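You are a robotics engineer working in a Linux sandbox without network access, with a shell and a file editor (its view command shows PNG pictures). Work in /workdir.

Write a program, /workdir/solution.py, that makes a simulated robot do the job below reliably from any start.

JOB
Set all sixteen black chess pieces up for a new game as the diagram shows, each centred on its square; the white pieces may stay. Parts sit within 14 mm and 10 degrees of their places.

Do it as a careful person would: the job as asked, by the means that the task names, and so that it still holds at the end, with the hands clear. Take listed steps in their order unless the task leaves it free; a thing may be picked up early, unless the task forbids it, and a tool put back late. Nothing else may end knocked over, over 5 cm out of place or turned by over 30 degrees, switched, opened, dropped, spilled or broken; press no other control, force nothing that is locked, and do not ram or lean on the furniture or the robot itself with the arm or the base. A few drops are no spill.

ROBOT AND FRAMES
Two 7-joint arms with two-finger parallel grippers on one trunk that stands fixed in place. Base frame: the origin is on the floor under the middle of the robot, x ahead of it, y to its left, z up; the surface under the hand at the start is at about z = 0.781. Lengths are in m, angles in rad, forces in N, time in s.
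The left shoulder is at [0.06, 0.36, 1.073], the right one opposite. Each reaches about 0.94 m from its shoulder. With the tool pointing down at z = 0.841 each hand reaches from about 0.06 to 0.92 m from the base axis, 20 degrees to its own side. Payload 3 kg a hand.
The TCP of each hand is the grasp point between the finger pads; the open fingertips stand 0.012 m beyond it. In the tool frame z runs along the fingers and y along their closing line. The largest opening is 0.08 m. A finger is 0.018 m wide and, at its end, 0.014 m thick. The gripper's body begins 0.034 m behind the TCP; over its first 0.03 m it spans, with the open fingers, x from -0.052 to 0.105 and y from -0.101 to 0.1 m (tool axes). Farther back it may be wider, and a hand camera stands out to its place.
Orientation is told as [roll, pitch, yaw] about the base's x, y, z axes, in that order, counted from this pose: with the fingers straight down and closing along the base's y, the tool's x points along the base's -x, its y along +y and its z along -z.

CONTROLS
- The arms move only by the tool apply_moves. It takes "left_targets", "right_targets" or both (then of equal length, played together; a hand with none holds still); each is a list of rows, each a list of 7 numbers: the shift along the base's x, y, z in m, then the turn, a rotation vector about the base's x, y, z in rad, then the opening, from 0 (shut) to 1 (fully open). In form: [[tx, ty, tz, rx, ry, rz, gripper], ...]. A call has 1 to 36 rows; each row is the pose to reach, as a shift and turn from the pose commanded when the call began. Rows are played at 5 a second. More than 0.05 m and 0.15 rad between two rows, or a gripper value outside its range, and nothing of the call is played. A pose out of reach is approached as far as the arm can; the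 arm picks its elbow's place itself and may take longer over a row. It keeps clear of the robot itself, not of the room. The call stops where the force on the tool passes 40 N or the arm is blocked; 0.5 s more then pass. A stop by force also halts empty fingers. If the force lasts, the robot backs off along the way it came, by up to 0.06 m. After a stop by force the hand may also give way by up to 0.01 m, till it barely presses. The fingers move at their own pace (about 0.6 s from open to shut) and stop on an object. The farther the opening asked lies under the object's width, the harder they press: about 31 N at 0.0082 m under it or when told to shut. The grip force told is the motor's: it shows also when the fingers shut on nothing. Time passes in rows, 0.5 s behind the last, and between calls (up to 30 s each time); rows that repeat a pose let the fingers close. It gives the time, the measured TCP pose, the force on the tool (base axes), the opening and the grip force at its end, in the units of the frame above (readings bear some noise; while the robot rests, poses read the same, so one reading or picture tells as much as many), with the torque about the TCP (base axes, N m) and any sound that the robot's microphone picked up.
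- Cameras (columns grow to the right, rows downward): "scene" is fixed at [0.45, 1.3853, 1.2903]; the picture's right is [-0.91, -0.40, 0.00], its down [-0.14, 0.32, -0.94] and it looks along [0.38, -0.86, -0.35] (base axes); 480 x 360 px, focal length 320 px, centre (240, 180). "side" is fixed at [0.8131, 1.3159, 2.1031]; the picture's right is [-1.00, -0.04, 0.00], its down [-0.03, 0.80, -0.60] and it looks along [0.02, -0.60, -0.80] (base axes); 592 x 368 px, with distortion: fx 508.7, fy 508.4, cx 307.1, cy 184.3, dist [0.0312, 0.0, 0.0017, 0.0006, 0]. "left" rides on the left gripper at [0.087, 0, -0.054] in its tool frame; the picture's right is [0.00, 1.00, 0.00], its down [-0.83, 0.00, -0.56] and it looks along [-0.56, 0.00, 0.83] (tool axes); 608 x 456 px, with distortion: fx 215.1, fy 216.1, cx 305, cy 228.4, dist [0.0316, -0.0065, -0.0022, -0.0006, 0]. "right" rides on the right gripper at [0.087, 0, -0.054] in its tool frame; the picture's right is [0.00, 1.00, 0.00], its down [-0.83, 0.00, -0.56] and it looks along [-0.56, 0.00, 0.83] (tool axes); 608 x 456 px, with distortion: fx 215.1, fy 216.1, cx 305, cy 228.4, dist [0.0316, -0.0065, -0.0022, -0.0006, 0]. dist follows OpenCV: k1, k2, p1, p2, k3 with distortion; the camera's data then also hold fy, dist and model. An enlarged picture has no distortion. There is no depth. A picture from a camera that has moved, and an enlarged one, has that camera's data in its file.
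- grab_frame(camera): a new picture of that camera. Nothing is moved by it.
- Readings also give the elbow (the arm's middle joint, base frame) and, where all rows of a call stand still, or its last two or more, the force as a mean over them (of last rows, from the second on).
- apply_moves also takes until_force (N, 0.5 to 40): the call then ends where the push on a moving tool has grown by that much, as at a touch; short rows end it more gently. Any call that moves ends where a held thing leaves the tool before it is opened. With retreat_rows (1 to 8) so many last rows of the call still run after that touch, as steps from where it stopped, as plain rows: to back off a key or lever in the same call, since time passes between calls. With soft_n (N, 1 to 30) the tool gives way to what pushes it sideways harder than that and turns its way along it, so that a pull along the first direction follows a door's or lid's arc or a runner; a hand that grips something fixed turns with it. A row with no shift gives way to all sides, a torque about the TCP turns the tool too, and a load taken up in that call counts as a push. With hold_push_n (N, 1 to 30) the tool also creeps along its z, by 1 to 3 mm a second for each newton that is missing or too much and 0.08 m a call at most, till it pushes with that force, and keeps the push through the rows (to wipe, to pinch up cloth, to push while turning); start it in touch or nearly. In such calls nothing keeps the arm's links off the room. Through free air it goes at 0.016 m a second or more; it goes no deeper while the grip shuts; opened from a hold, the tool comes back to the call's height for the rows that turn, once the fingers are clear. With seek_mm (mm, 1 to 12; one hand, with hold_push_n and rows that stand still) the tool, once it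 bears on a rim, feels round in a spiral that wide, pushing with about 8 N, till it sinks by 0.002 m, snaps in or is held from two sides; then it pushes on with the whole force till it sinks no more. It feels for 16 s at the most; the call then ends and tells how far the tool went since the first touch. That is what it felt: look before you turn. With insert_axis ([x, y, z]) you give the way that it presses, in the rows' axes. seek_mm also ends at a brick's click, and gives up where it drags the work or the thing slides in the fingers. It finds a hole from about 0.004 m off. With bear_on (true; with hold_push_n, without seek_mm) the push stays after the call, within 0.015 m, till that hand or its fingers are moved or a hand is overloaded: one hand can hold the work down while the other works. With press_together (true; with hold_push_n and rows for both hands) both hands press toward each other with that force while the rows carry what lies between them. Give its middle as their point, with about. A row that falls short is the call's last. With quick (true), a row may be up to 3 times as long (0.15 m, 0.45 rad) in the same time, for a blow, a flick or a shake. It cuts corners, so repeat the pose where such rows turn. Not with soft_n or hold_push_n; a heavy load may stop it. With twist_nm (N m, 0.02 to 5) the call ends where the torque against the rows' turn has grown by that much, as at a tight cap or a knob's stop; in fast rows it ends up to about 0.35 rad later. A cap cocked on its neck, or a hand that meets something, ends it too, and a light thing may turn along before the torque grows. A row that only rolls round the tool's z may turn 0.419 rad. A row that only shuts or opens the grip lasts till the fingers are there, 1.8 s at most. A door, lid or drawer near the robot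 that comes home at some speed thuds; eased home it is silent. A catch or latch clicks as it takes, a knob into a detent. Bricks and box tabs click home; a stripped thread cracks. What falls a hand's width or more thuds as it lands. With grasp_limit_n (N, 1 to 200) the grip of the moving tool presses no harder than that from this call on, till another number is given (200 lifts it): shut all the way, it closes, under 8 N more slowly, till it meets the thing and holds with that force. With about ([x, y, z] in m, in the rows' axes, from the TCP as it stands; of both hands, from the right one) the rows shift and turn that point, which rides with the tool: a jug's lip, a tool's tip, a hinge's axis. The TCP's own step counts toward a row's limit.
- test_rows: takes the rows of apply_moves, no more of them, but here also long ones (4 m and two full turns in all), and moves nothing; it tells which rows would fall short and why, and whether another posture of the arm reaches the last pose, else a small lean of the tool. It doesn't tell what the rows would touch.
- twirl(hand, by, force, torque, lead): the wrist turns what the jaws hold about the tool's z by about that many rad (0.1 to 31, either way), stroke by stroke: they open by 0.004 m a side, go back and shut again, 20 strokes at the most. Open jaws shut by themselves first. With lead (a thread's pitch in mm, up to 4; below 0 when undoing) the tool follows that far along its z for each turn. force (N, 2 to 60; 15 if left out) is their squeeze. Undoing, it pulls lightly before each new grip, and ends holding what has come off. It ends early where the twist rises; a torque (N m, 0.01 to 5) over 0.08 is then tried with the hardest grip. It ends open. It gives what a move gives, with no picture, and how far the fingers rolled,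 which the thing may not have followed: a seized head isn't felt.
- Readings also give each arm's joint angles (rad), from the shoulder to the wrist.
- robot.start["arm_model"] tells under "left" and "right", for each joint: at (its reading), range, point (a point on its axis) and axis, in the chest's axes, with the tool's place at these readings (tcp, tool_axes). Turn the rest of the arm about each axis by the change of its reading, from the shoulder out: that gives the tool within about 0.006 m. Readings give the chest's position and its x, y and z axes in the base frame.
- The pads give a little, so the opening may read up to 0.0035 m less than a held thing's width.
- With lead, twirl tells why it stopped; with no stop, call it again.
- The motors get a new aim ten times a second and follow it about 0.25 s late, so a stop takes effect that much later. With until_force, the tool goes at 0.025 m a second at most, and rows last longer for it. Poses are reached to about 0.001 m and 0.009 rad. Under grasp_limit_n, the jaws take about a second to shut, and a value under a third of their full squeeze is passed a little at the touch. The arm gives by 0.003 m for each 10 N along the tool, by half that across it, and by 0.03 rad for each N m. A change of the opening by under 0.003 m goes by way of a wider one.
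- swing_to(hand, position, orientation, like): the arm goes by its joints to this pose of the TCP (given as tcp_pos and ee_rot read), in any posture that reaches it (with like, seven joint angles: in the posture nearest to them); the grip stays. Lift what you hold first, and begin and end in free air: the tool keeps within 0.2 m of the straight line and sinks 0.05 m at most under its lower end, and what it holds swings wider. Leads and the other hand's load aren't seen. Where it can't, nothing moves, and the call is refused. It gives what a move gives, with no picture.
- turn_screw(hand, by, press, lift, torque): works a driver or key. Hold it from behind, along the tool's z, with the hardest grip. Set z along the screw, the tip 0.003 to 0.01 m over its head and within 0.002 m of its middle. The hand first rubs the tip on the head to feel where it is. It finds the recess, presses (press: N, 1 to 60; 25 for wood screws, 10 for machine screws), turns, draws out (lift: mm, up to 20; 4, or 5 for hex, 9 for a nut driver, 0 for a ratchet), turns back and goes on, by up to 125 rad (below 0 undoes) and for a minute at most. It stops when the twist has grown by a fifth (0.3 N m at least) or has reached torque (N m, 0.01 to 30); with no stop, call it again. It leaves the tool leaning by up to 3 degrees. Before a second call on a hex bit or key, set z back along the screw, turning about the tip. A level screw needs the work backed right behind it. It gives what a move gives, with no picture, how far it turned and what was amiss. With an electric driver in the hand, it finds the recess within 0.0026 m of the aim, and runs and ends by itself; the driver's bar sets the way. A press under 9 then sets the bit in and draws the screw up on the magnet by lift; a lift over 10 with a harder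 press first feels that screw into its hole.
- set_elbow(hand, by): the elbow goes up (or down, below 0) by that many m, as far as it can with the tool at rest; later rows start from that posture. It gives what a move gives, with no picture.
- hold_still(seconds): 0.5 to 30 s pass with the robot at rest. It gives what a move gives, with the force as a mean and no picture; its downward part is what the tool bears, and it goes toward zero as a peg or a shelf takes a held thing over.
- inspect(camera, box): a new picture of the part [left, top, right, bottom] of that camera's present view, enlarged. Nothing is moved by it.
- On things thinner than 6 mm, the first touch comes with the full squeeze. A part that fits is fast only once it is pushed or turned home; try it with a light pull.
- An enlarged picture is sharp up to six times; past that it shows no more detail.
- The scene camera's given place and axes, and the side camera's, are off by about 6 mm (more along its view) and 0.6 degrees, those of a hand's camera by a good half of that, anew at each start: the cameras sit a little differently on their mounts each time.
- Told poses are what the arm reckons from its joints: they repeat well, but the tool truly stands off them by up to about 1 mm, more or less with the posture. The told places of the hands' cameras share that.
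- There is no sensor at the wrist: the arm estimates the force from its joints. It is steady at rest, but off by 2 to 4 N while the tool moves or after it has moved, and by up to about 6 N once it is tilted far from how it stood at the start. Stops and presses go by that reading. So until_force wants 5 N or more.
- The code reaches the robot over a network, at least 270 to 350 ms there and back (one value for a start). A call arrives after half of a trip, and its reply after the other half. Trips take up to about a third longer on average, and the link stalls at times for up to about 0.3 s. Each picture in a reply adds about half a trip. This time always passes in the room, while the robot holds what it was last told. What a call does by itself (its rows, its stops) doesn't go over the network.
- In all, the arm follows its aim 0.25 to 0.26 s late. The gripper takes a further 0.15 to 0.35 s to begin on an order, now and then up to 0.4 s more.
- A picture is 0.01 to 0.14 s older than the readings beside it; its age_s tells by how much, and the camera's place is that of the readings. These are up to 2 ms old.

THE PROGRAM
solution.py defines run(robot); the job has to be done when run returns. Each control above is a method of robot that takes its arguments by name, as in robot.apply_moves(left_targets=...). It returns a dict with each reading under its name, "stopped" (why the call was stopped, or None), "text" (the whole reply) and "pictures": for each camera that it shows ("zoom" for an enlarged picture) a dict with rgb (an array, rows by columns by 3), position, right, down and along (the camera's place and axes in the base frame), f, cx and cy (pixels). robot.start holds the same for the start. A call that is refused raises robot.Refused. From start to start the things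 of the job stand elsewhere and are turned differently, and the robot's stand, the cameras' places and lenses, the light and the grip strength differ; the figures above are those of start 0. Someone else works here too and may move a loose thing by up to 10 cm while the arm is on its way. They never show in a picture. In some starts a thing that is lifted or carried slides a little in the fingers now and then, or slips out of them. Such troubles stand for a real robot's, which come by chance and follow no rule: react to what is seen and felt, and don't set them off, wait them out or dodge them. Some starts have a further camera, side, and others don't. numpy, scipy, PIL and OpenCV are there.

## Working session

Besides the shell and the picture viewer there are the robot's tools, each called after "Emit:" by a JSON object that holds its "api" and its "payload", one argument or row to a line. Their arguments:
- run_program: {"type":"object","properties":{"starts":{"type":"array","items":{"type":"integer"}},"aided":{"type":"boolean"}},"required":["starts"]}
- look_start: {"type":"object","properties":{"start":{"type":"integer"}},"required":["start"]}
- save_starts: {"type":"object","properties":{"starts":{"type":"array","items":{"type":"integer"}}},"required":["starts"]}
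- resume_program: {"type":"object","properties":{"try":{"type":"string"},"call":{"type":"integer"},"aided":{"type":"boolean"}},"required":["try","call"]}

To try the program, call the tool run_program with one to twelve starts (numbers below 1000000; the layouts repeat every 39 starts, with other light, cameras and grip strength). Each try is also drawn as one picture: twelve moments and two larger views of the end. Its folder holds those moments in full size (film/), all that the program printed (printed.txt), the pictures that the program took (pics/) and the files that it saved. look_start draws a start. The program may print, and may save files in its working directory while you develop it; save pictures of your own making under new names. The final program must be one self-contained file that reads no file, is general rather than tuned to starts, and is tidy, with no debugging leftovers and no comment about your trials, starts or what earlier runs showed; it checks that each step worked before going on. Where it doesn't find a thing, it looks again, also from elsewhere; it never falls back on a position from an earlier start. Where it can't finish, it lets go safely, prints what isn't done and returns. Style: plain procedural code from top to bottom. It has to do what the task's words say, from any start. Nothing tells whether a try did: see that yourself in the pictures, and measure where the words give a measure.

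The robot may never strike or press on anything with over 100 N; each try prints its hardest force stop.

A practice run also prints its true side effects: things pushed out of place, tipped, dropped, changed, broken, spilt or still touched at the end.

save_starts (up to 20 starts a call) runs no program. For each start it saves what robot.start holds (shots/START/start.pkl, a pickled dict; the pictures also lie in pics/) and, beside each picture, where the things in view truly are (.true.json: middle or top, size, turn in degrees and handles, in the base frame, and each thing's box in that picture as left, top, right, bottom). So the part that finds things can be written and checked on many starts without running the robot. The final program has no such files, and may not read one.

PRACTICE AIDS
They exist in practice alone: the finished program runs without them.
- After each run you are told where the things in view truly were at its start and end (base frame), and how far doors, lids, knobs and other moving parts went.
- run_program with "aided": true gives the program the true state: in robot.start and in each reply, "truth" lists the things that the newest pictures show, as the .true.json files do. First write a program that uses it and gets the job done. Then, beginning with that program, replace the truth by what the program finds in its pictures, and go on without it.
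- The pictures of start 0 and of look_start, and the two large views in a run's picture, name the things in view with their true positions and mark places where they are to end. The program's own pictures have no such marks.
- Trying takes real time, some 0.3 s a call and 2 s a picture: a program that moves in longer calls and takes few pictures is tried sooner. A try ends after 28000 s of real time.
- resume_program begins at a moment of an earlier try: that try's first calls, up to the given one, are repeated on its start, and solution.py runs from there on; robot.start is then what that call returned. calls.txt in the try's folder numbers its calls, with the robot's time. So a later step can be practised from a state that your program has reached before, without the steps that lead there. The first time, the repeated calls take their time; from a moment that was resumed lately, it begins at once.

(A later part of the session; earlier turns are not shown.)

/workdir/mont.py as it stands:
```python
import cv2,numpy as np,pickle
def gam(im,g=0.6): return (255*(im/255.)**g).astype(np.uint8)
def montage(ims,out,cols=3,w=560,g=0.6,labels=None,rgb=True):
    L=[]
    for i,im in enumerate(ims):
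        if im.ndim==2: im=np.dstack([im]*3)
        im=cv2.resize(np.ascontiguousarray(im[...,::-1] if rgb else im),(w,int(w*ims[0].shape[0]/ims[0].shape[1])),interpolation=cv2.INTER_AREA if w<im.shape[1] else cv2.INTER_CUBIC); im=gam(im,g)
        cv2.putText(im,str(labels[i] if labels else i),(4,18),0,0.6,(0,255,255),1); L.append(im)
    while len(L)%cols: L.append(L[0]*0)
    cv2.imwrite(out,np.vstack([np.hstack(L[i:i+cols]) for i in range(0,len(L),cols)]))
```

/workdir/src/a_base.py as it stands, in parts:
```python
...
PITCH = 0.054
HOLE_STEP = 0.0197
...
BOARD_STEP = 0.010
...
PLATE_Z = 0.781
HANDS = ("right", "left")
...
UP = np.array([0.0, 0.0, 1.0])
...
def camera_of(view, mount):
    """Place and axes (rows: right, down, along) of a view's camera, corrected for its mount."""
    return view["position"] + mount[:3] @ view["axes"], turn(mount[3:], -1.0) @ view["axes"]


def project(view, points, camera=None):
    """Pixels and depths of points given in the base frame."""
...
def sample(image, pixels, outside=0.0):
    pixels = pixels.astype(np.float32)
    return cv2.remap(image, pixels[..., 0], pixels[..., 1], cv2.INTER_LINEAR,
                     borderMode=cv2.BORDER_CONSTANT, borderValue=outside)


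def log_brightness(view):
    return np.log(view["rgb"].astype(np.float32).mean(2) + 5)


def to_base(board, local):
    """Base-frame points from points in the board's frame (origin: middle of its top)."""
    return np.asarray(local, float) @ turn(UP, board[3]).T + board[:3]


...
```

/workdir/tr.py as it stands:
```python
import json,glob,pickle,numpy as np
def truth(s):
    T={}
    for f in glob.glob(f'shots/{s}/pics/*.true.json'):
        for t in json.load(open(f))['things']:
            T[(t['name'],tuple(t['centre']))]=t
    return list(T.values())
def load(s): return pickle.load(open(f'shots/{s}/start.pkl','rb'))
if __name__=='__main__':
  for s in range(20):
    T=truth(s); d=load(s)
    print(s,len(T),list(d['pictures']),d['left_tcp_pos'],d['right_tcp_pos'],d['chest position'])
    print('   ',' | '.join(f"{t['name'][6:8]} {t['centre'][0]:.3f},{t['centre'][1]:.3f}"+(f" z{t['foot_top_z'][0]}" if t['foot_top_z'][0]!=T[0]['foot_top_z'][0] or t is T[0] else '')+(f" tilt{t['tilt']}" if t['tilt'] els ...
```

Emit:
{"api": "run_program", "payload": {
  "starts": [4,8,13,22,23,25,28,35]
}}

```text
start 4: the program ran to its end; ended at 35 s after 20 calls; force stops 0; side effects: none; picture: runs/006_start4/film.png
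truly, at the start (base frame, m): black rook middle [0.805, 0.213, 0.818], turned 144.0 degrees; black knight middle [0.8, 0.284, 0.82], turned 107.0 degrees; black bishop middle [0.813, 0.124, 0.824], turned -8.0 degrees; black queen middle [0.859, 0.042, 0.829], turned 40.0 degrees; black king middle [0.52, 0.208, 0.793], turned -98.0 degrees; black bishop middle [0.685, 0.029, 0.824], turned -175.0 degrees; black knight middle [0.701, -0.042, 0.82], turned -1.0 degrees; black rook middle [0.642, 0.1, 0.818], turned -74.0 degrees; black pawn middle [0.735, 0.357, 0.791], turned -179.0 degrees; black pawn middle [0.692, 0.25, 0.813], turned 56.0 degrees; black pawn middle [0.719, 0.175, 0.813], turned -89.0 degrees; black pawn middle [0.719, 0.127, 0.813], turned -91.0 degrees; black pawn middle [0.779, 0.07, 0.813], turned -62.0 degrees; black pawn middle [0.788, -0.11, 0.813], turned 81.0 degrees; black pawn middle [0.753, -0.043, 0.813], turned -107.0 degrees; black pawn middle [0.706, -0.101, 0.813], turned -84.0 degrees
truly, at the end (base frame, m): black rook middle [0.805, 0.213, 0.818], turned 144.0 degrees; black knight middle [0.8, 0.284, 0.82], turned 107.0 degrees; black bishop middle [0.813, 0.124, 0.824], turned -8.0 degrees; black queen middle [0.859, 0.042, 0.829], turned 40.0 degrees; black king middle [0.52, 0.208, 0.793], turned -98.0 degrees; black bishop middle [0.685, 0.029, 0.824], turned -175.0 degrees; black knight middle [0.701, -0.042, 0.82], turned -1.0 degrees; black rook middle [0.642, 0.1, 0.818], turned -74.0 degrees; black pawn middle [0.735, 0.357, 0.791], turned -179.0 degrees; black pawn middle [0.692, 0.25, 0.813], turned 56.0 degrees; black pawn middle [0.719, 0.175, 0.813], turned -89.0 degrees; black pawn middle [0.719, 0.127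, 0.813], turned -91.0 degrees; black pawn middle [0.779, 0.07, 0.813], turned -62.0 degrees; black pawn middle [0.788, -0.11, 0.813], turned 81.0 degrees; black pawn middle [0.753, -0.043, 0.813], turned -107.0 degrees; black pawn middle [0.706, -0.101, 0.813], turned -84.0 degrees

start 8: the program ran to its end; ended at 33 s after 20 calls; force stops 0; side effects: none; picture: runs/006_start8/film.png
truly, at the start (base frame, m): black rook middle [0.833, 0.159, 0.818], turned -161.0 degrees; black knight middle [0.853, 0.241, 0.82], turned -81.0 degrees; black bishop middle [0.893, 0.059, 0.824], turned 36.0 degrees; black queen middle [0.88, 0.0, 0.829], turned -4.0 degrees; black king middle [0.682, 0.215, 0.834], turned -123.0 degrees; black bishop middle [0.719, -0.042, 0.824], turned -72.0 degrees; black knight middle [0.768, -0.099, 0.82], turned 20.0 degrees; black rook middle [0.65, -0.001, 0.818], turned -63.0 degrees; black pawn middle [0.776, 0.248, 0.813], turned -87.0 degrees; black pawn middle [0.758, 0.185, 0.813], turned -68.0 degrees; black pawn middle [0.737, 0.112, 0.813], turned 104.0 degrees; black pawn middle [0.791, 0.094, 0.813], turned -10.0 degrees; black pawn middle [0.828, 0.028, 0.813], turned -75.0 degrees; black pawn middle [0.838, -0.151, 0.813], turned -17.0 degrees; black pawn middle [0.819, -0.085, 0.813], turned -74.0 degrees; black pawn middle [0.739, -0.161, 0.813], turned 77.0 degrees
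truly, at the end (base frame, m): black rook middle [0.833, 0.159, 0.818], turned -161.0 degrees; black knight middle [0.853, 0.241, 0.82], turned -81.0 degrees; black bishop middle [0.893, 0.059, 0.824], turned 36.0 degrees; black queen middle [0.88, 0.0, 0.829], turned -4.0 degrees; black king middle [0.682, 0.215, 0.834], turned -123.0 degrees; black bishop middle [0.719, -0.042, 0.824], turned -72.0 degrees; black knight middle [0.768, -0.099, 0.82], turned 20.0 degrees; black rook middle [0.65, -0.001, 0.818], turned -63.0 degrees; black pawn middle [0.776, 0.248, 0.813], turned -87.0 degrees; black pawn middle [0.758, 0.185, 0.813], turned -68.0 degrees; black pawn middle [0.737, 0.112, 0.813], turned 104.0 degrees; black pawn middle [0.791, 0.094, 0.813], turned -10.0 degrees; black pawn middle [0.828, 0.028, 0.813], turned -75.0 degrees; black pawn middle [0.838, -0.151, 0.813], turned -17.0 degrees; black pawn middle [0.819, -0.085, 0.813], turned -74.0 degrees; black pawn middle [0.739, -0.161, 0.813], turned 77.0 degrees

start 13: the program ran to its end; ended at 33 s after 20 calls; force stops 0; side effects: none; picture: runs/006_start13/film.png
truly, at the start (base frame, m): black rook middle [0.768, 0.06, 0.818], turned 93.0 degrees; black knight middle [0.786, 0.284, 0.797], turned 33.0 degrees; black bishop middle [0.818, 0.032, 0.824], turned 8.0 degrees; black queen middle [0.838, -0.029, 0.829], turned -129.0 degrees; black king middle [0.641, 0.125, 0.834], turned 91.0 degrees; black bishop middle [0.677, -0.074, 0.824], turned -89.0 degrees; black knight middle [0.701, -0.133, 0.82], turned -19.0 degrees; black rook middle [0.613, -0.055, 0.818], turned -39.0 degrees; black pawn middle [0.708, 0.177, 0.813], turned 161.0 degrees; black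 pawn middle [0.723, 0.128, 0.813], turned -78.0 degrees; black pawn middle [0.699, 0.083, 0.813], turned -95.0 degrees; black pawn middle [0.705, 0.034, 0.813], turned -78.0 degrees; black pawn middle [0.783, -0.026, 0.813], turned -108.0 degrees; black pawn middle [0.785, -0.206, 0.813], turned 65.0 degrees; black pawn middle [0.766, -0.151, 0.813], turned -75.0 degrees; black pawn middle [0.719, -0.189, 0.813], turned -90.0 degrees
truly, at the end (base frame, m): black rook middle [0.768, 0.06, 0.818], turned 93.0 degrees; black knight middle [0.786, 0.284, 0.797], turned 33.0 degrees; black bishop middle [0.818, 0.032, 0.824], turned 8.0 degrees; black queen middle [0.838, -0.029, 0.829], turned -129.0 degrees; black king middle [0.641, 0.125, 0.834], turned 91.0 degrees; black bishop middle [0.677, -0.074, 0.824], turned -89.0 degrees; black knight middle [0.701, -0.133, 0.82], turned -19.0 degrees; black rook middle [0.613, -0.055, 0.818], turned -39.0 degrees; black pawn middle [0.708, 0.177, 0.813], turned 161.0 degrees; black pawn middle [0.723, 0.128, 0.813], turned -78.0 degrees; black pawn middle [0.699, 0.083, 0.813], turned -95.0 degrees; black pawn middle [0.705, 0.034, 0.813], turned -78.0 degrees; black pawn middle [0.783, -0.026, 0.813], turned -108.0 degrees; black pawn middle [0.785, -0.206, 0.813], turned 65.0 degrees; black pawn middle [0.766, -0.151, 0.813], turned -75.0 degrees; black pawn middle [0.719, -0.189, 0.813], turned -90.0 degrees

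start 22: the program ran to its end; ended at 35 s after 20 calls; force stops 0; side effects: none; picture: runs/006_start22/film.png
truly, at the start (base frame, m): black rook middle [0.778, 0.137, 0.818], turned -82.0 degrees; black knight middle [0.791, 0.244, 0.82], turned -86.0 degrees; black bishop middle [0.83, 0.106, 0.824], turned 143.0 degrees; black queen middle [0.859, 0.044, 0.829], turned 115.0 degrees; black king middle [0.521, 0.197, 0.793], turned 95.0 degrees; black bishop middle [0.656, -0.041, 0.824], turned -103.0 degrees; black knight middle [0.705, -0.106, 0.82], turned 143.0 degrees; black rook middle [0.637, 0.02, 0.818], turned 8.0 degrees; black pawn middle [0.713, 0.312, 0.791], turned -165.0 degrees; black pawn middle [0.706, 0.195, 0.813], turned -49.0 degrees; black pawn middle [0.7, 0.121, 0.813], turned -101.0 degrees; black pawn middle [0.75, 0.077, 0.813], turned -28.0 degrees; black pawn middle [0.788, 0.015, 0.813], turned -85.0 degrees; black pawn middle [0.782, -0.141, 0.813], turned -91.0 degrees; black pawn middle [0.777, -0.087, 0.813], turned -72.0 degrees; black pawn middle [0.722, -0.214, 0.791], turned 7.0 degrees
truly, at the end (base frame, m): black rook middle [0.778, 0.137, 0.818], turned -82.0 degrees; black knight middle [0.791, 0.244, 0.82], turned -86.0 degrees; black bishop middle [0.83, 0.106, 0.824], turned 143.0 degrees; black queen middle [0.859, 0.044, 0.829], turned 115.0 degrees; black king middle [0.521, 0.197, 0.793], turned 95.0 degrees; black bishop middle [0.656, -0.041, 0.824], turned -103.0 degrees; black knight middle [0.705, -0.106, 0.82], turned 143.0 degrees; black rook middle [0.637, 0.02, 0.818], turned 8.0 degrees; black pawn middle [0.713, 0.312, 0.791], turned -165.0 degrees; black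 pawn middle [0.706, 0.195, 0.813], turned -49.0 degrees; black pawn middle [0.7, 0.121, 0.813], turned -101.0 degrees; black pawn middle [0.75, 0.077, 0.813], turned -28.0 degrees; black pawn middle [0.788, 0.015, 0.813], turned -85.0 degrees; black pawn middle [0.782, -0.141, 0.813], turned -91.0 degrees; black pawn middle [0.777, -0.087, 0.813], turned -72.0 degrees; black pawn middle [0.722, -0.214, 0.791], turned 7.0 degrees

start 23: the program ran to its end; ended at 36 s after 20 calls; force stops 0; side effects: none; picture: runs/006_start23/film.png
truly, at the start (base frame, m): black rook middle [0.784, -0.026, 0.818], turned -77.0 degrees; black knight middle [0.791, 0.175, 0.792], turned -168.0 degrees; black bishop middle [0.84, -0.067, 0.824], turned 81.0 degrees; black queen middle [0.829, -0.122, 0.829], turned -80.0 degrees; black king middle [0.592, 0.035, 0.834], turned 52.0 degrees; black bishop middle [0.654, -0.194, 0.824], turned -87.0 degrees; black knight middle [0.709, -0.233, 0.82], turned -37.0 degrees; black rook middle [0.606, -0.106, 0.818], turned -101.0 degrees; black pawn middle [0.691, 0.078, 0.813], turned 151.0 degrees; black pawn middle [0.747, 0.049, 0.813], turned -143.0 degrees; black pawn middle [0.703, -0.018, 0.813], turned -65.0 degrees; black pawn middle [0.702, -0.066, 0.813], turned -96.0 degrees; black pawn middle [0.783, -0.113, 0.813], turned -90.0 degrees; black pawn middle [0.773, -0.289, 0.813], turned -97.0 degrees; black pawn middle [0.792, -0.239, 0.813], turned -70.0 degrees; black pawn middle [0.7, -0.364, 0.791], turned 168.0 degrees
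truly, at the end (base frame, m): black rook middle [0.784, -0.026, 0.818], turned -77.0 degrees; black knight middle [0.791, 0.175, 0.792], turned -168.0 degrees; black bishop middle [0.84, -0.067, 0.824], turned 81.0 degrees; black queen middle [0.829, -0.122, 0.829], turned -80.0 degrees; black king middle [0.592, 0.035, 0.834], turned 52.0 degrees; black bishop middle [0.654, -0.194, 0.824], turned -87.0 degrees; black knight middle [0.709, -0.233, 0.82], turned -37.0 degrees; black rook middle [0.606, -0.106, 0.818], turned -101.0 degrees; black pawn middle [0.691, 0.078, 0.813], turned 151.0 degrees; black pawn middle [0.747, 0.049, 0.813], turned -143.0 degrees; black pawn middle [0.703, -0.018, 0.813], turned -65.0 degrees; black pawn middle [0.702, -0.066, 0.813], turned -96.0 degrees; black pawn middle [0.783, -0.113, 0.813], turned -90.0 degrees; black pawn middle [0.773, -0.289, 0.813], turned -97.0 degrees; black pawn middle [0.792, -0.239, 0.813], turned -70.0 degrees; black pawn middle [0.7, -0.364, 0.791], turned 168.0 degrees

start 25: the program ran to its end; ended at 34 s after 20 calls; force stops 0; side effects: none; picture: runs/006_start25/film.png
truly, at the start (base frame, m): black rook middle [0.796, 0.106, 0.818], turned 118.0 degrees; black knight middle [0.794, 0.209, 0.82], turned -149.0 degrees; black bishop middle [0.804, 0.038, 0.824], turned 125.0 degrees; black queen middle [0.842, -0.046, 0.829], turned -61.0 degrees; black king middle [0.505, 0.105, 0.786], turned -129.0 degrees; black bishop middle [0.645, -0.084, 0.824], turned -131.0 degrees; black knight middle [0.728, -0.143, 0.82], turned 111.0 degrees; black rook middle [0.536, -0.022, 0.793], turned -114.0 degrees; black pawn middle [0.736, 0.2, 0.813], turned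 -87.0 degrees; black pawn middle [0.707, 0.128, 0.813], turned -88.0 degrees; black pawn middle [0.7, 0.077, 0.813], turned -91.0 degrees; black pawn middle [0.721, 0.037, 0.813], turned -88.0 degrees; black pawn middle [0.78, -0.032, 0.813], turned -82.0 degrees; black pawn middle [0.753, -0.26, 0.791], turned 166.0 degrees; black pawn middle [0.793, -0.138, 0.813], turned -114.0 degrees; black pawn middle [0.687, -0.206, 0.813], turned 176.0 degrees
truly, at the end (base frame, m): black rook middle [0.796, 0.106, 0.818], turned 118.0 degrees; black knight middle [0.794, 0.209, 0.82], turned -149.0 degrees; black bishop middle [0.804, 0.038, 0.824], turned 125.0 degrees; black queen middle [0.842, -0.046, 0.829], turned -61.0 degrees; black king middle [0.505, 0.105, 0.786], turned -129.0 degrees; black bishop middle [0.645, -0.084, 0.824], turned -131.0 degrees; black knight middle [0.728, -0.143, 0.82], turned 111.0 degrees; black rook middle [0.536, -0.022, 0.793], turned -114.0 degrees; black pawn middle [0.736, 0.2, 0.813], turned -87.0 degrees; black pawn middle [0.707, 0.128, 0.813], turned -88.0 degrees; black pawn middle [0.7, 0.077, 0.813], turned -91.0 degrees; black pawn middle [0.721, 0.037, 0.813], turned -88.0 degrees; black pawn middle [0.78, -0.032, 0.813], turned -82.0 degrees; black pawn middle [0.753, -0.26, 0.791], turned 166.0 degrees; black pawn middle [0.793, -0.138, 0.813], turned -114.0 degrees; black pawn middle [0.687, -0.206, 0.813], turned 176.0 degrees

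start 28: the program ran to its end; ended at 35 s after 20 calls; force stops 0; side effects: none; picture: runs/006_start28/film.png
truly, at the start (base frame, m): black rook middle [0.796, 0.113, 0.818], turned -8.0 degrees; black knight middle [0.794, 0.181, 0.82], turned 134.0 degrees; black bishop middle [0.848, 0.031, 0.824], turned -9.0 degrees; black queen middle [0.835, -0.033, 0.829], turned -91.0 degrees; black king middle [0.624, 0.156, 0.834], turned -84.0 degrees; black bishop middle [0.639, -0.105, 0.824], turned -74.0 degrees; black knight middle [0.722, -0.149, 0.82], turned -22.0 degrees; black rook middle [0.601, -0.027, 0.818], turned -115.0 degrees; black pawn middle [0.712, 0.197, 0.813], turned 84.0 degrees; black pawn middle [0.709, 0.149, 0.813], turned -85.0 degrees; black pawn middle [0.727, 0.087, 0.813], turned -84.0 degrees; black pawn middle [0.733, 0.039, 0.813], turned -80.0 degrees; black pawn middle [0.773, -0.012, 0.813], turned -87.0 degrees; black pawn middle [0.8, -0.181, 0.815], turned 167.0 degrees; black pawn middle [0.778, -0.132, 0.813], turned -90.0 degrees; black pawn middle [0.686, -0.262, 0.791], turned 38.0 degrees
truly, at the end (base frame, m): black rook middle [0.796, 0.113, 0.818], turned -8.0 degrees; black knight middle [0.794, 0.181, 0.82], turned 134.0 degrees; black bishop middle [0.848, 0.031, 0.824], turned -9.0 degrees; black queen middle [0.835, -0.033, 0.829], turned -91.0 degrees; black king middle [0.624, 0.156, 0.834], turned -84.0 degrees; black bishop middle [0.639, -0.105, 0.824], turned -74.0 degrees; black knight middle [0.722, -0.149, 0.82], turned -22.0 degrees; black rook middle [0.601, -0.027, 0.818], turned -115.0 degrees; black pawn middle [0.712, 0.197, 0.813], turned 84.0 degrees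; black pawn middle [0.709, 0.149, 0.813], turned -85.0 degrees; black pawn middle [0.727, 0.087, 0.813], turned -84.0 degrees; black pawn middle [0.733, 0.039, 0.813], turned -80.0 degrees; black pawn middle [0.773, -0.012, 0.813], turned -87.0 degrees; black pawn middle [0.8, -0.181, 0.815], turned 167.0 degrees; black pawn middle [0.778, -0.132, 0.813], turned -90.0 degrees; black pawn middle [0.686, -0.262, 0.791], turned 38.0 degrees

start 35: the program ran to its end; ended at 35 s after 20 calls; force stops 0; side effects: none; picture: runs/006_start35/film.png
truly, at the start (base frame, m): black rook middle [0.772, 0.101, 0.818], turned -71.0 degrees; black knight middle [0.795, 0.209, 0.82], turned -44.0 degrees; black bishop middle [0.837, 0.031, 0.824], turned 5.0 degrees; black queen middle [0.82, -0.026, 0.829], turned -85.0 degrees; black king middle [0.633, 0.163, 0.834], turned 8.0 degrees; black bishop middle [0.663, -0.072, 0.824], turned 99.0 degrees; black knight middle [0.733, -0.131, 0.82], turned -4.0 degrees; black rook middle [0.606, -0.041, 0.818], turned -124.0 degrees; black pawn middle [0.724, 0.192, 0.813], turned -93.0 degrees; black pawn middle [0.709, 0.125, 0.813], turned -86.0 degrees; black pawn middle [0.701, 0.077, 0.813], turned -84.0 degrees; black pawn middle [0.734, 0.023, 0.813], turned 67.0 degrees; black pawn middle [0.773, -0.027, 0.813], turned -86.0 degrees; black pawn middle [0.8, -0.193, 0.815], turned 63.0 degrees; black pawn middle [0.789, -0.135, 0.813], turned -94.0 degrees; black pawn middle [0.705, -0.194, 0.813], turned 34.0 degrees
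truly, at the end (base frame, m): black rook middle [0.772, 0.101, 0.818], turned -71.0 degrees; black knight middle [0.795, 0.209, 0.82], turned -44.0 degrees; black bishop middle [0.837, 0.031, 0.824], turned 5.0 degrees; black queen middle [0.82, -0.026, 0.829], turned -85.0 degrees; black king middle [0.633, 0.163, 0.834], turned 8.0 degrees; black bishop middle [0.663, -0.072, 0.824], turned 99.0 degrees; black knight middle [0.733, -0.131, 0.82], turned -4.0 degrees; black rook middle [0.606, -0.041, 0.818], turned -124.0 degrees; black pawn middle [0.724, 0.192, 0.813], turned -93.0 degrees; black pawn middle [0.709, 0.125, 0.813], turned -86.0 degrees; black pawn middle [0.701, 0.077, 0.813], turned -84.0 degrees; black pawn middle [0.734, 0.023, 0.813], turned 67.0 degrees; black pawn middle [0.773, -0.027, 0.813], turned -86.0 degrees; black pawn middle [0.8, -0.193, 0.815], turned 63.0 degrees; black pawn middle [0.789, -0.135, 0.813], turned -94.0 degrees; black pawn middle [0.705, -0.194, 0.813], turned 34.0 degrees
```

```bash
cd /workdir; ls runs; python3 -c "
from mont import *
import glob
P=pickle.load(open(glob.glob('runs/*_start25/survey.pkl')[0],'rb'))['shots']
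montage([p['picture']['rgb'] for p in P[1:]],'v/a.png',3,600,g=0.7)
"
```

```text
002_start1
004_start3
005_start9
006_start13
006_start22
006_start23
006_start25
006_start28
006_start35
006_start4
006_start8
```

View /workdir/v/a.png

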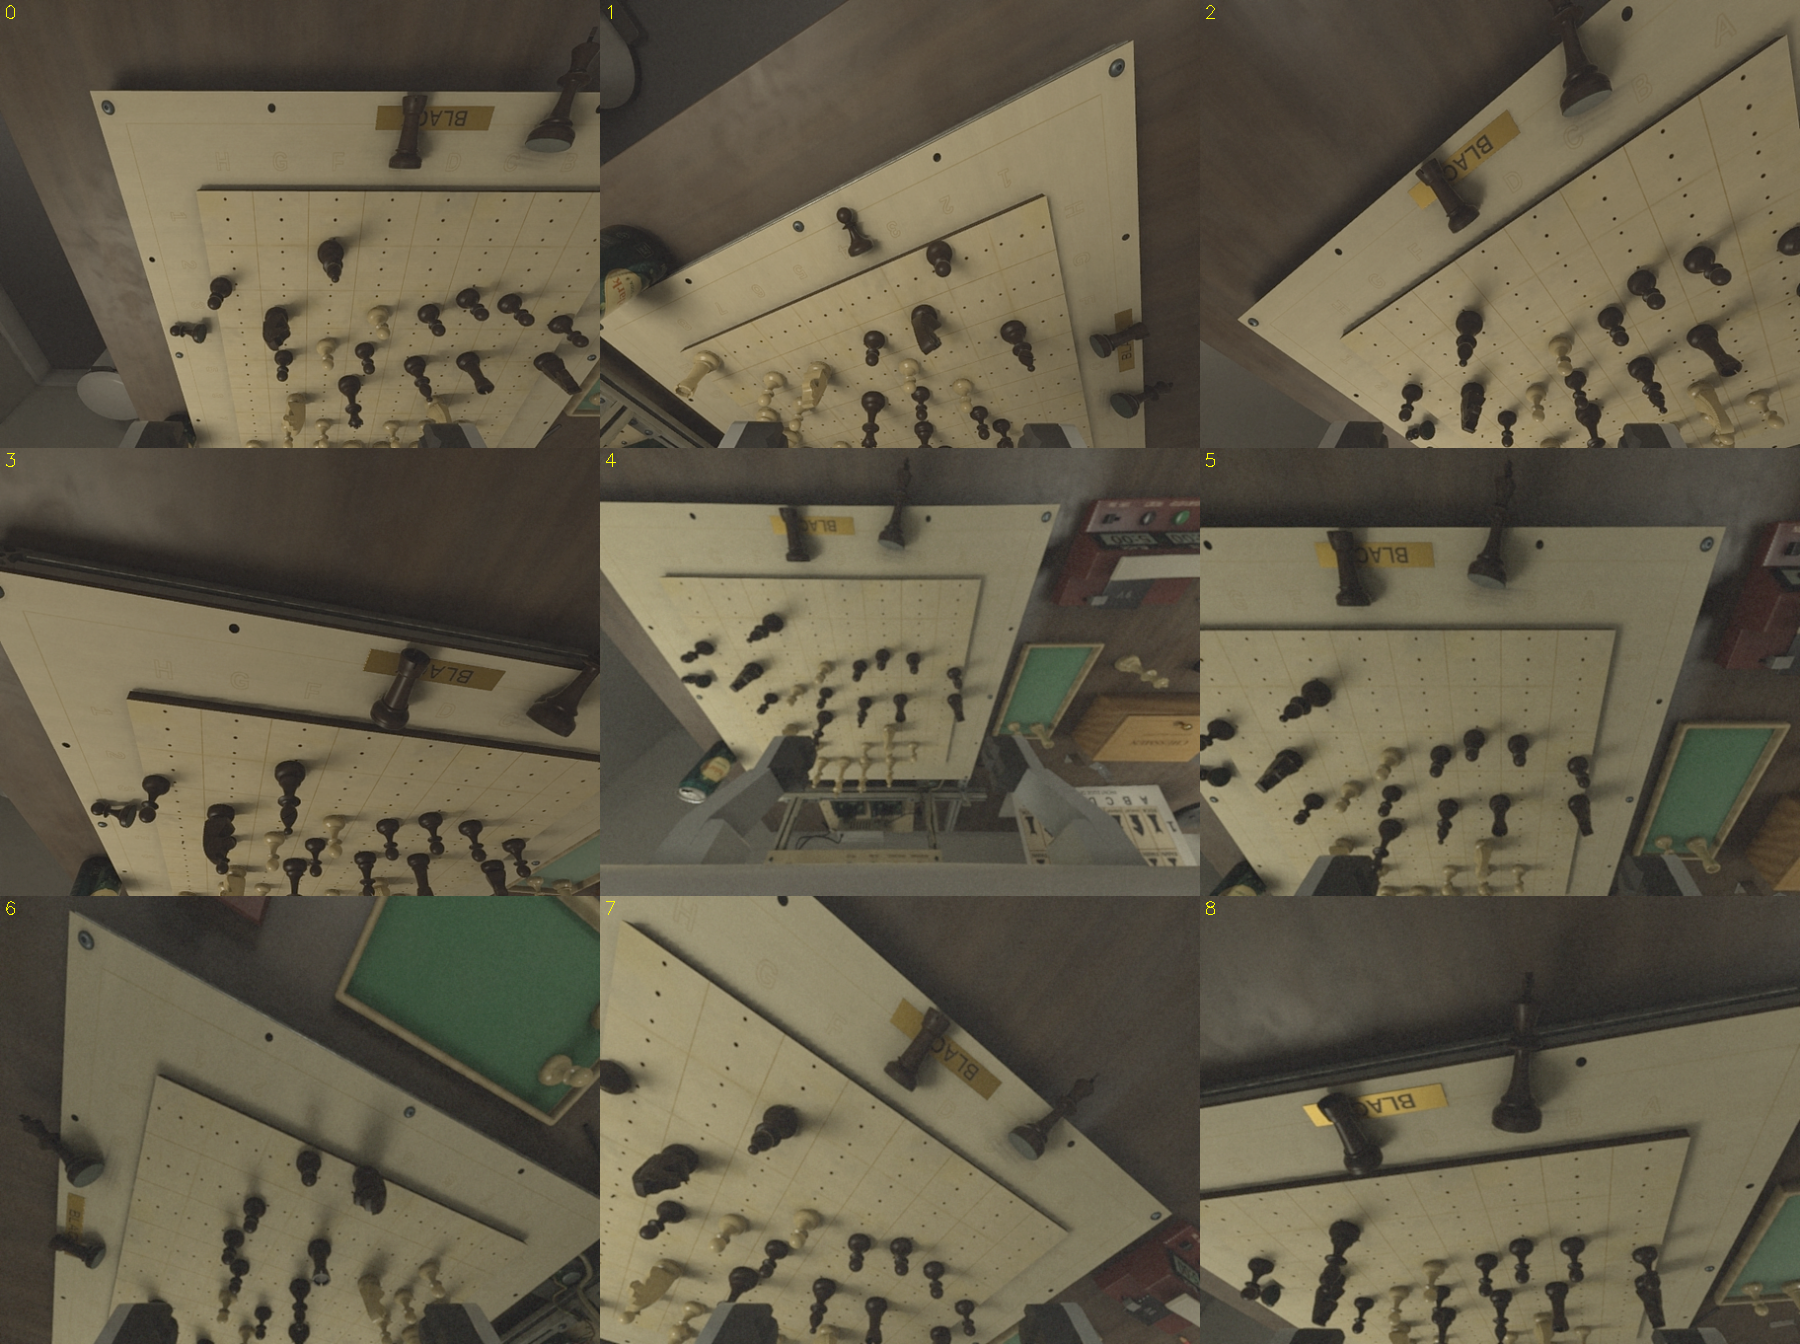

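```bash
cd /workdir; cat > src/b_calib.py <<'E'


def hole_points():
    rank, file, offset = np.meshgrid(np.arange(8), np.arange(8), (-HOLE_STEP, 0, HOLE_STEP))
    return np.c_[((rank - 3.5) * PITCH + offset).ravel(), ((file - 3.5) * PITCH).ravel(), np.zeros(rank.size)]


def dot_response(view):
    level = log_brightness(view)
    response = cv2.GaussianBlur(level, (0, 0), 3.5) - cv2.GaussianBlur(level, (0, 0), 1.2)
    around = cv2.morphologyEx(cv2.GaussianBlur(level, (0, 0), 1.2), cv2.MORPH_CLOSE, np.ones((9, 9)))
    alone = cv2.dilate(around, np.ones((5, 5))) - cv2.erode(around, np.ones((5, 5))) < 0.25
    return np.where(view["free"] & alone, response, 0).astype(np.float32)


def find_dots(response):
    """Sub-pixel places of the small dark dots in a picture."""
    peaks = (response == cv2.dilate(response, np.ones((5, 5)))) & (response > 0.035)
    peaks[:2] = peaks[-2:] = peaks[:, :2] = peaks[:, -2:] = False
    v, u = np.nonzero(peaks)
    middle = response[v, u]
    shifts = [0.5 * (a - b) / (a + b - 2 * middle - 1e-9)
              for a, b in ((response[v, u - 1], response[v, u + 1]), (response[v - 1, u], response[v + 1, u]))]
    return np.c_[u + shifts[0], v + shifts[1]]


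def match_holes(view, board):
    """Pairs of a hole of the board and its dot in the picture, found by sliding the hole pattern."""
    holes = hole_points()
    response = dot_response(view)
    dots = find_dots(response)
    if len(dots) < 12:
        return holes[:0], dots[:0]
    steps = np.arange(-0.013, 0.0131, 0.001)
    trials = np.array(list(itertools.product(steps, steps, [0.0])))
    soft = cv2.dilate(np.minimum(response, 0.1), np.ones((3, 3)))
    best = (-np.inf, None)
    for lift in (-0.008, -0.004, 0.0, 0.004, 0.008):
        points = to_base(board, holes)[None] + trials[:, None] + lift * UP
        scores = sample(soft, project(view, points)[0]).sum(1)
        if scores.max() > best[0]:
            best = (scores.max(), points[np.argmax(scores)])
    distance, index = cKDTree(dots).query(project(view, best[1])[0])
    near = distance < 2.5
    return holes[near], dots[index[near]]


def calibrate(job, views):
    """Fit the board's pose and both cameras' mount errors to the holes seen in the views."""
    guess = job["board"]

    def unpack(x):
        return x[:4], dict(zip(HANDS, x[4:].reshape(2, 6)))

    def misfit(x, pairs):
        board, mounts = unpack(x)
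        parts = [(project(view, to_base(board, holes), camera_of(view, mounts[view["hand"]]))[0] - dots).ravel()
                 for view, (holes, dots) in zip(views, pairs)]
        prior = np.r_[(board[2] - PLATE_Z - BOARD_STEP) / 0.0002, x[4:] / np.tile([0.003] * 3 + [0.006] * 3, 2)]
        return np.concatenate(parts + [prior])

    x = np.r_[guess, job["mount"]["right"], job["mount"]["left"]]
    for _ in range(2):
        pairs = [match_holes(view, x[:4]) for view in views]
        x = least_squares(misfit, x, args=(pairs,), loss="soft_l1", f_scale=0.7, x_scale="jac").x
        job["board"], job["mount"] = unpack(x)
        for view in views:
            view["camera"] = camera_of(view, job["mount"][view["hand"]])
    errors = np.abs(misfit(x, pairs)[:-13])
    return len(errors) // 2, float(np.median(errors)) if len(errors) else np.inf
E
cat > dv.py <<'E'
import glob,pickle,time,sys,json
from tr import truth
from mont import montage,gam
def src(*names): return '\n'.join(open(f).read() for f in sorted(glob.glob('src/*.py')) if not names or f[4] in names)
STARTS=[4,8,13,22,23,25,28,35]
def survey(g,s,raw=False):
    d=pickle.load(open(glob.glob(f'runs/006_start{s}/survey.pkl')[0],'rb'))
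    np=g['np']; job={'mount':{h:np.zeros(6) for h in g['HANDS']},'board':d['board']}; V=[]
    for sh in d['shots']:
        job['reading']=sh['reading']
        if sh['box'] or raw: V.append(g['make_view'](job,sh['hand'],sh['picture']))
    return job,V
E
cat > t2.py <<'E'
from dv import *
exec(src('a','b'))
np.set_printoptions(suppress=True,linewidth=200)
D=[]
for s in STARTS:
    job,V=survey(globals(),s); t=time.time(); r=calibrate(job,V)
    print(s,r,job['board'].round(4),[(m*1000).round(1) for m in job['mount'].values()],round(time.time()-t,1))
    pairs=[match_holes(v,job['board']) for v in V]; print('   ',[len(p[0]) for p in pairs],[np.median(project(v,to_base(job['board'],h))[0]-d,0).round(1).tolist() for v,(h,d) in zip(V,pairs)])
    def f(x):
        mo=dict(zip(HANDS,x[4:16].reshape(2,6))); out=[]
        for v,(h,d) in zip(V,pairs):
            c=(np.floor(h[:,0]/PITCH)+.5); hh=np.c_[c*x[16]+(h[:,0]-c*PITCH)/HOLE_STEP*x[17],h[:,1]/PITCH*x[16],h[:,2]]
            out.append((project(v,to_base(x[:4],hh),camera_of(v,mo[v['hand']]))[0]-d).ravel())
        return np.concatenate(out)
    r=least_squares(f,np.r_[job['board'],job['mount']['right'],job['mount']['left'],PITCH,HOLE_STEP],loss='soft_l1',f_scale=.5,x_scale='jac'); print('    free',r.x[:4].round(4),r.x[16:].round(5),np.median(abs(r.fun)).round(2))
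E
python3 t2.py
```

```text
4 (767, 0.175457615894004) [ 0.8007  0.0995  0.7913 -0.0026] [array([-1.3,  0.2, -1.3, -1.2,  1.3, -0.3]), array([ 4. ,  2.3, -2.2,  3.9,  2.4,  1.7])] 2.0
    [119, 86, 96, 104, 110, 82, 92, 77] [[-0.0, -0.0], [0.1, 0.0], [0.2, 0.1], [-0.2, -0.1], [-0.2, 0.0], [-0.2, 0.1], [0.0, 0.1], [0.5, -0.3]]
    free [ 0.8008  0.0995  0.7923 -0.0025] [0.05414 0.0197 ] 0.17
8 (795, 0.10556605052424572) [ 0.8506  0.0502  0.7911 -0.0014] [array([-1.5, -1.3,  1. , -1.2, -1.5, -2.1]), array([ 1.5, -1.3, -1.6, -5.8,  6.4,  2.9])] 1.8
    [112, 88, 99, 93, 120, 85, 102, 103] [[0.1, -0.0], [-0.0, 0.1], [0.0, 0.0], [-0.1, -0.1], [-0.1, 0.0], [0.1, 0.0], [0.0, 0.0], [0.0, -0.1]]
    free [ 0.8507  0.0502  0.7916 -0.0014] [0.05409 0.01966] 0.09
13 (733, 0.3031956810820873) [ 0.8001  0.0008  0.791  -0.0029] [array([-1.3,  3.2, -2.3,  1. ,  0.7, -2.3]), array([-1. , -0.4,  1. ,  4.5,  2.2,  1.2])] 1.6
    [104, 80, 94, 81, 111, 86, 88, 89] [[0.0, 0.0], [-0.4, 0.2], [0.1, -0.2], [0.2, 0.1], [-0.6, 0.2], [-0.3, 0.8], [0.2, -0.4], [1.1, -0.2]]
    free [ 0.8007  0.0009  0.7923 -0.0025] [0.05447 0.0198 ] 0.33
22 (775, 0.24003718293187148) [0.7993 0.0479 0.791  0.0018] [array([-2.2, -2.4, 10.4, -0. ,  4.8, -4.5]), array([-2.1, -2.2,  1.3, -1.7,  7.9, -8.1])] 1.5
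    [115, 84, 95, 96, 113, 83, 90, 91] [[0.3, 0.2], [0.3, -0.1], [-0.3, -0.1], [-0.3, -0.0], [0.2, 0.0], [0.3, -0.3], [-0.1, 0.2], [-0.3, 0.0]]
    free [0.7991 0.0479 0.7905 0.002 ] [0.05387 0.01958] 0.22
23 (733, 0.16763708552504397) [ 0.7986 -0.0997  0.7909  0.0011] [array([ 0.7,  0.8, -2.2, -9.3,  0.3,  3.4]), array([-2.1, -0.2, -1.2, -1.8, -3. ,  0.6])] 1.9
    [111, 86, 99, 89, 105, 76, 91, 78] [[0.1, -0.1], [0.1, -0.1], [-0.1, 0.1], [-0.1, 0.0], [0.3, 0.1], [0.0, -0.5], [-0.0, 0.0], [-0.5, 0.1]]
    free [ 0.7983 -0.0997  0.79    0.0009] [0.05381 0.01956] 0.17
25 (763, 0.17801756304839955) [ 0.7991 -0.0005  0.7911  0.0023] [array([-1.6, -4.8, -2.3,  0.1, -1.4, -6.8]), array([ 0.2,  1.7,  2.3,  2.6,  1.6, -2.7])] 2.2
    [99, 76, 103, 79, 119, 87, 100, 99] [[0.1, 0.1], [0.3, -0.1], [-0.1, 0.1], [-0.1, -0.1], [0.2, 0.1], [0.1, -0.5], [-0.1, 0.2], [-0.2, 0.1]]
    free [ 0.7989 -0.0005  0.7908  0.0024] [0.05378 0.01953] 0.17
28 (780, 0.14318927253913216) [ 0.7999  0.      0.7919 -0.0026] [array([ 3. ,  2.2,  8.2, -5.1, -9. , -4.2]), array([ 1.5,  2.1, -3.5, -1.9,  2.2, 12.1])] 1.5
    [110, 84, 89, 85, 116, 91, 114, 91] [[-0.1, -0.0], [-0.1, -0.2], [0.1, 0.1], [0.2, -0.0], [0.0, -0.1], [-0.2, 0.1], [0.0, 0.1], [0.1, -0.1]]
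    free [ 0.7999  0.      0.7924 -0.0028] [0.05397 0.0196 ] 0.13
35 (772, 0.19822161680983186) [ 0.7999  0.0005  0.791  -0.0037] [array([ 0.7,  2.9, -1.6, -8.2, -7.3,  9.5]), array([-2.6, -1.6, -1.3,  3.3, -4.5,  7.2])] 1.9
    [114, 93, 87, 94, 106, 84, 100, 94] [[-0.1, -0.0], [-0.1, -0.0], [0.2, -0.3], [-0.0, 0.2], [-0.3, 0.1], [-0.2, 0.4], [0.2, -0.0], [0.2, -0.3]]
    free [ 0.8002  0.0005  0.7919 -0.0037] [0.05422 0.0197 ] 0.2
```

```bash
cd /workdir; cat > t3.py <<'E'
from dv import *
exec(src('a','b'))
def square_mask(view,board,half,z):
    t=np.linspace(-1,1,9)[:-1]; o=np.ones(8)
    ring=np.r_[np.c_[t,-o],np.c_[o,t],np.c_[-t,o],np.c_[-o,-t]]*half
    pix,d=project(view,to_base(board,np.c_[ring,np.full(32,z)]))
    m=np.zeros(view['free'].shape,np.uint8); cv2.fillPoly(m,[np.clip(pix,-9000,9000).astype(np.int32)],1); return m>0
def bg(view,mask):
    L=np.log(cv2.GaussianBlur(view['rgb'].astype(np.float32),(0,0),1.0)+2); h,w=mask.shape
    v,u=np.mgrid[-1:1:h*1j,-1:1:w*1j]; A=np.stack([u**i*v**j for i in range(4) for j in range(4-i)],-1).astype(np.float32)
    a=A[::4,::4][mask[::4,::4]]; y=L[::4,::4][mask[::4,::4]]; keep=y.mean(1)>np.percentile(y.mean(1),70)-0.4
    for lim in (0.25,0.15,0.08,0.06):
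        c=np.linalg.lstsq(a[keep],y[keep],rcond=1e-4)[0]; keep=(y-a@c).mean(1)>-lim
    return L-A@c
ims=[]
for s,k in ((4,4),(13,0),(25,5),(35,2)):
    job,V=survey(globals(),s); calibrate(job,V); v=V[k]; m=square_mask(v,job['board'],0.29,-0.01)&v['free']; D=bg(v,m)
    ims+=[gam(v['rgb'],.7),np.clip(np.exp(D.mean(2))*200,0,255).astype(np.uint8)*m,np.clip(100+((D[...,0]+D[...,1])/2-D[...,2])*700,0,255).astype(np.uint8)*m]
montage(ims,'v/a.png',3,560,g=1)
E
python3 t3.py
```

```text
(no output)
```

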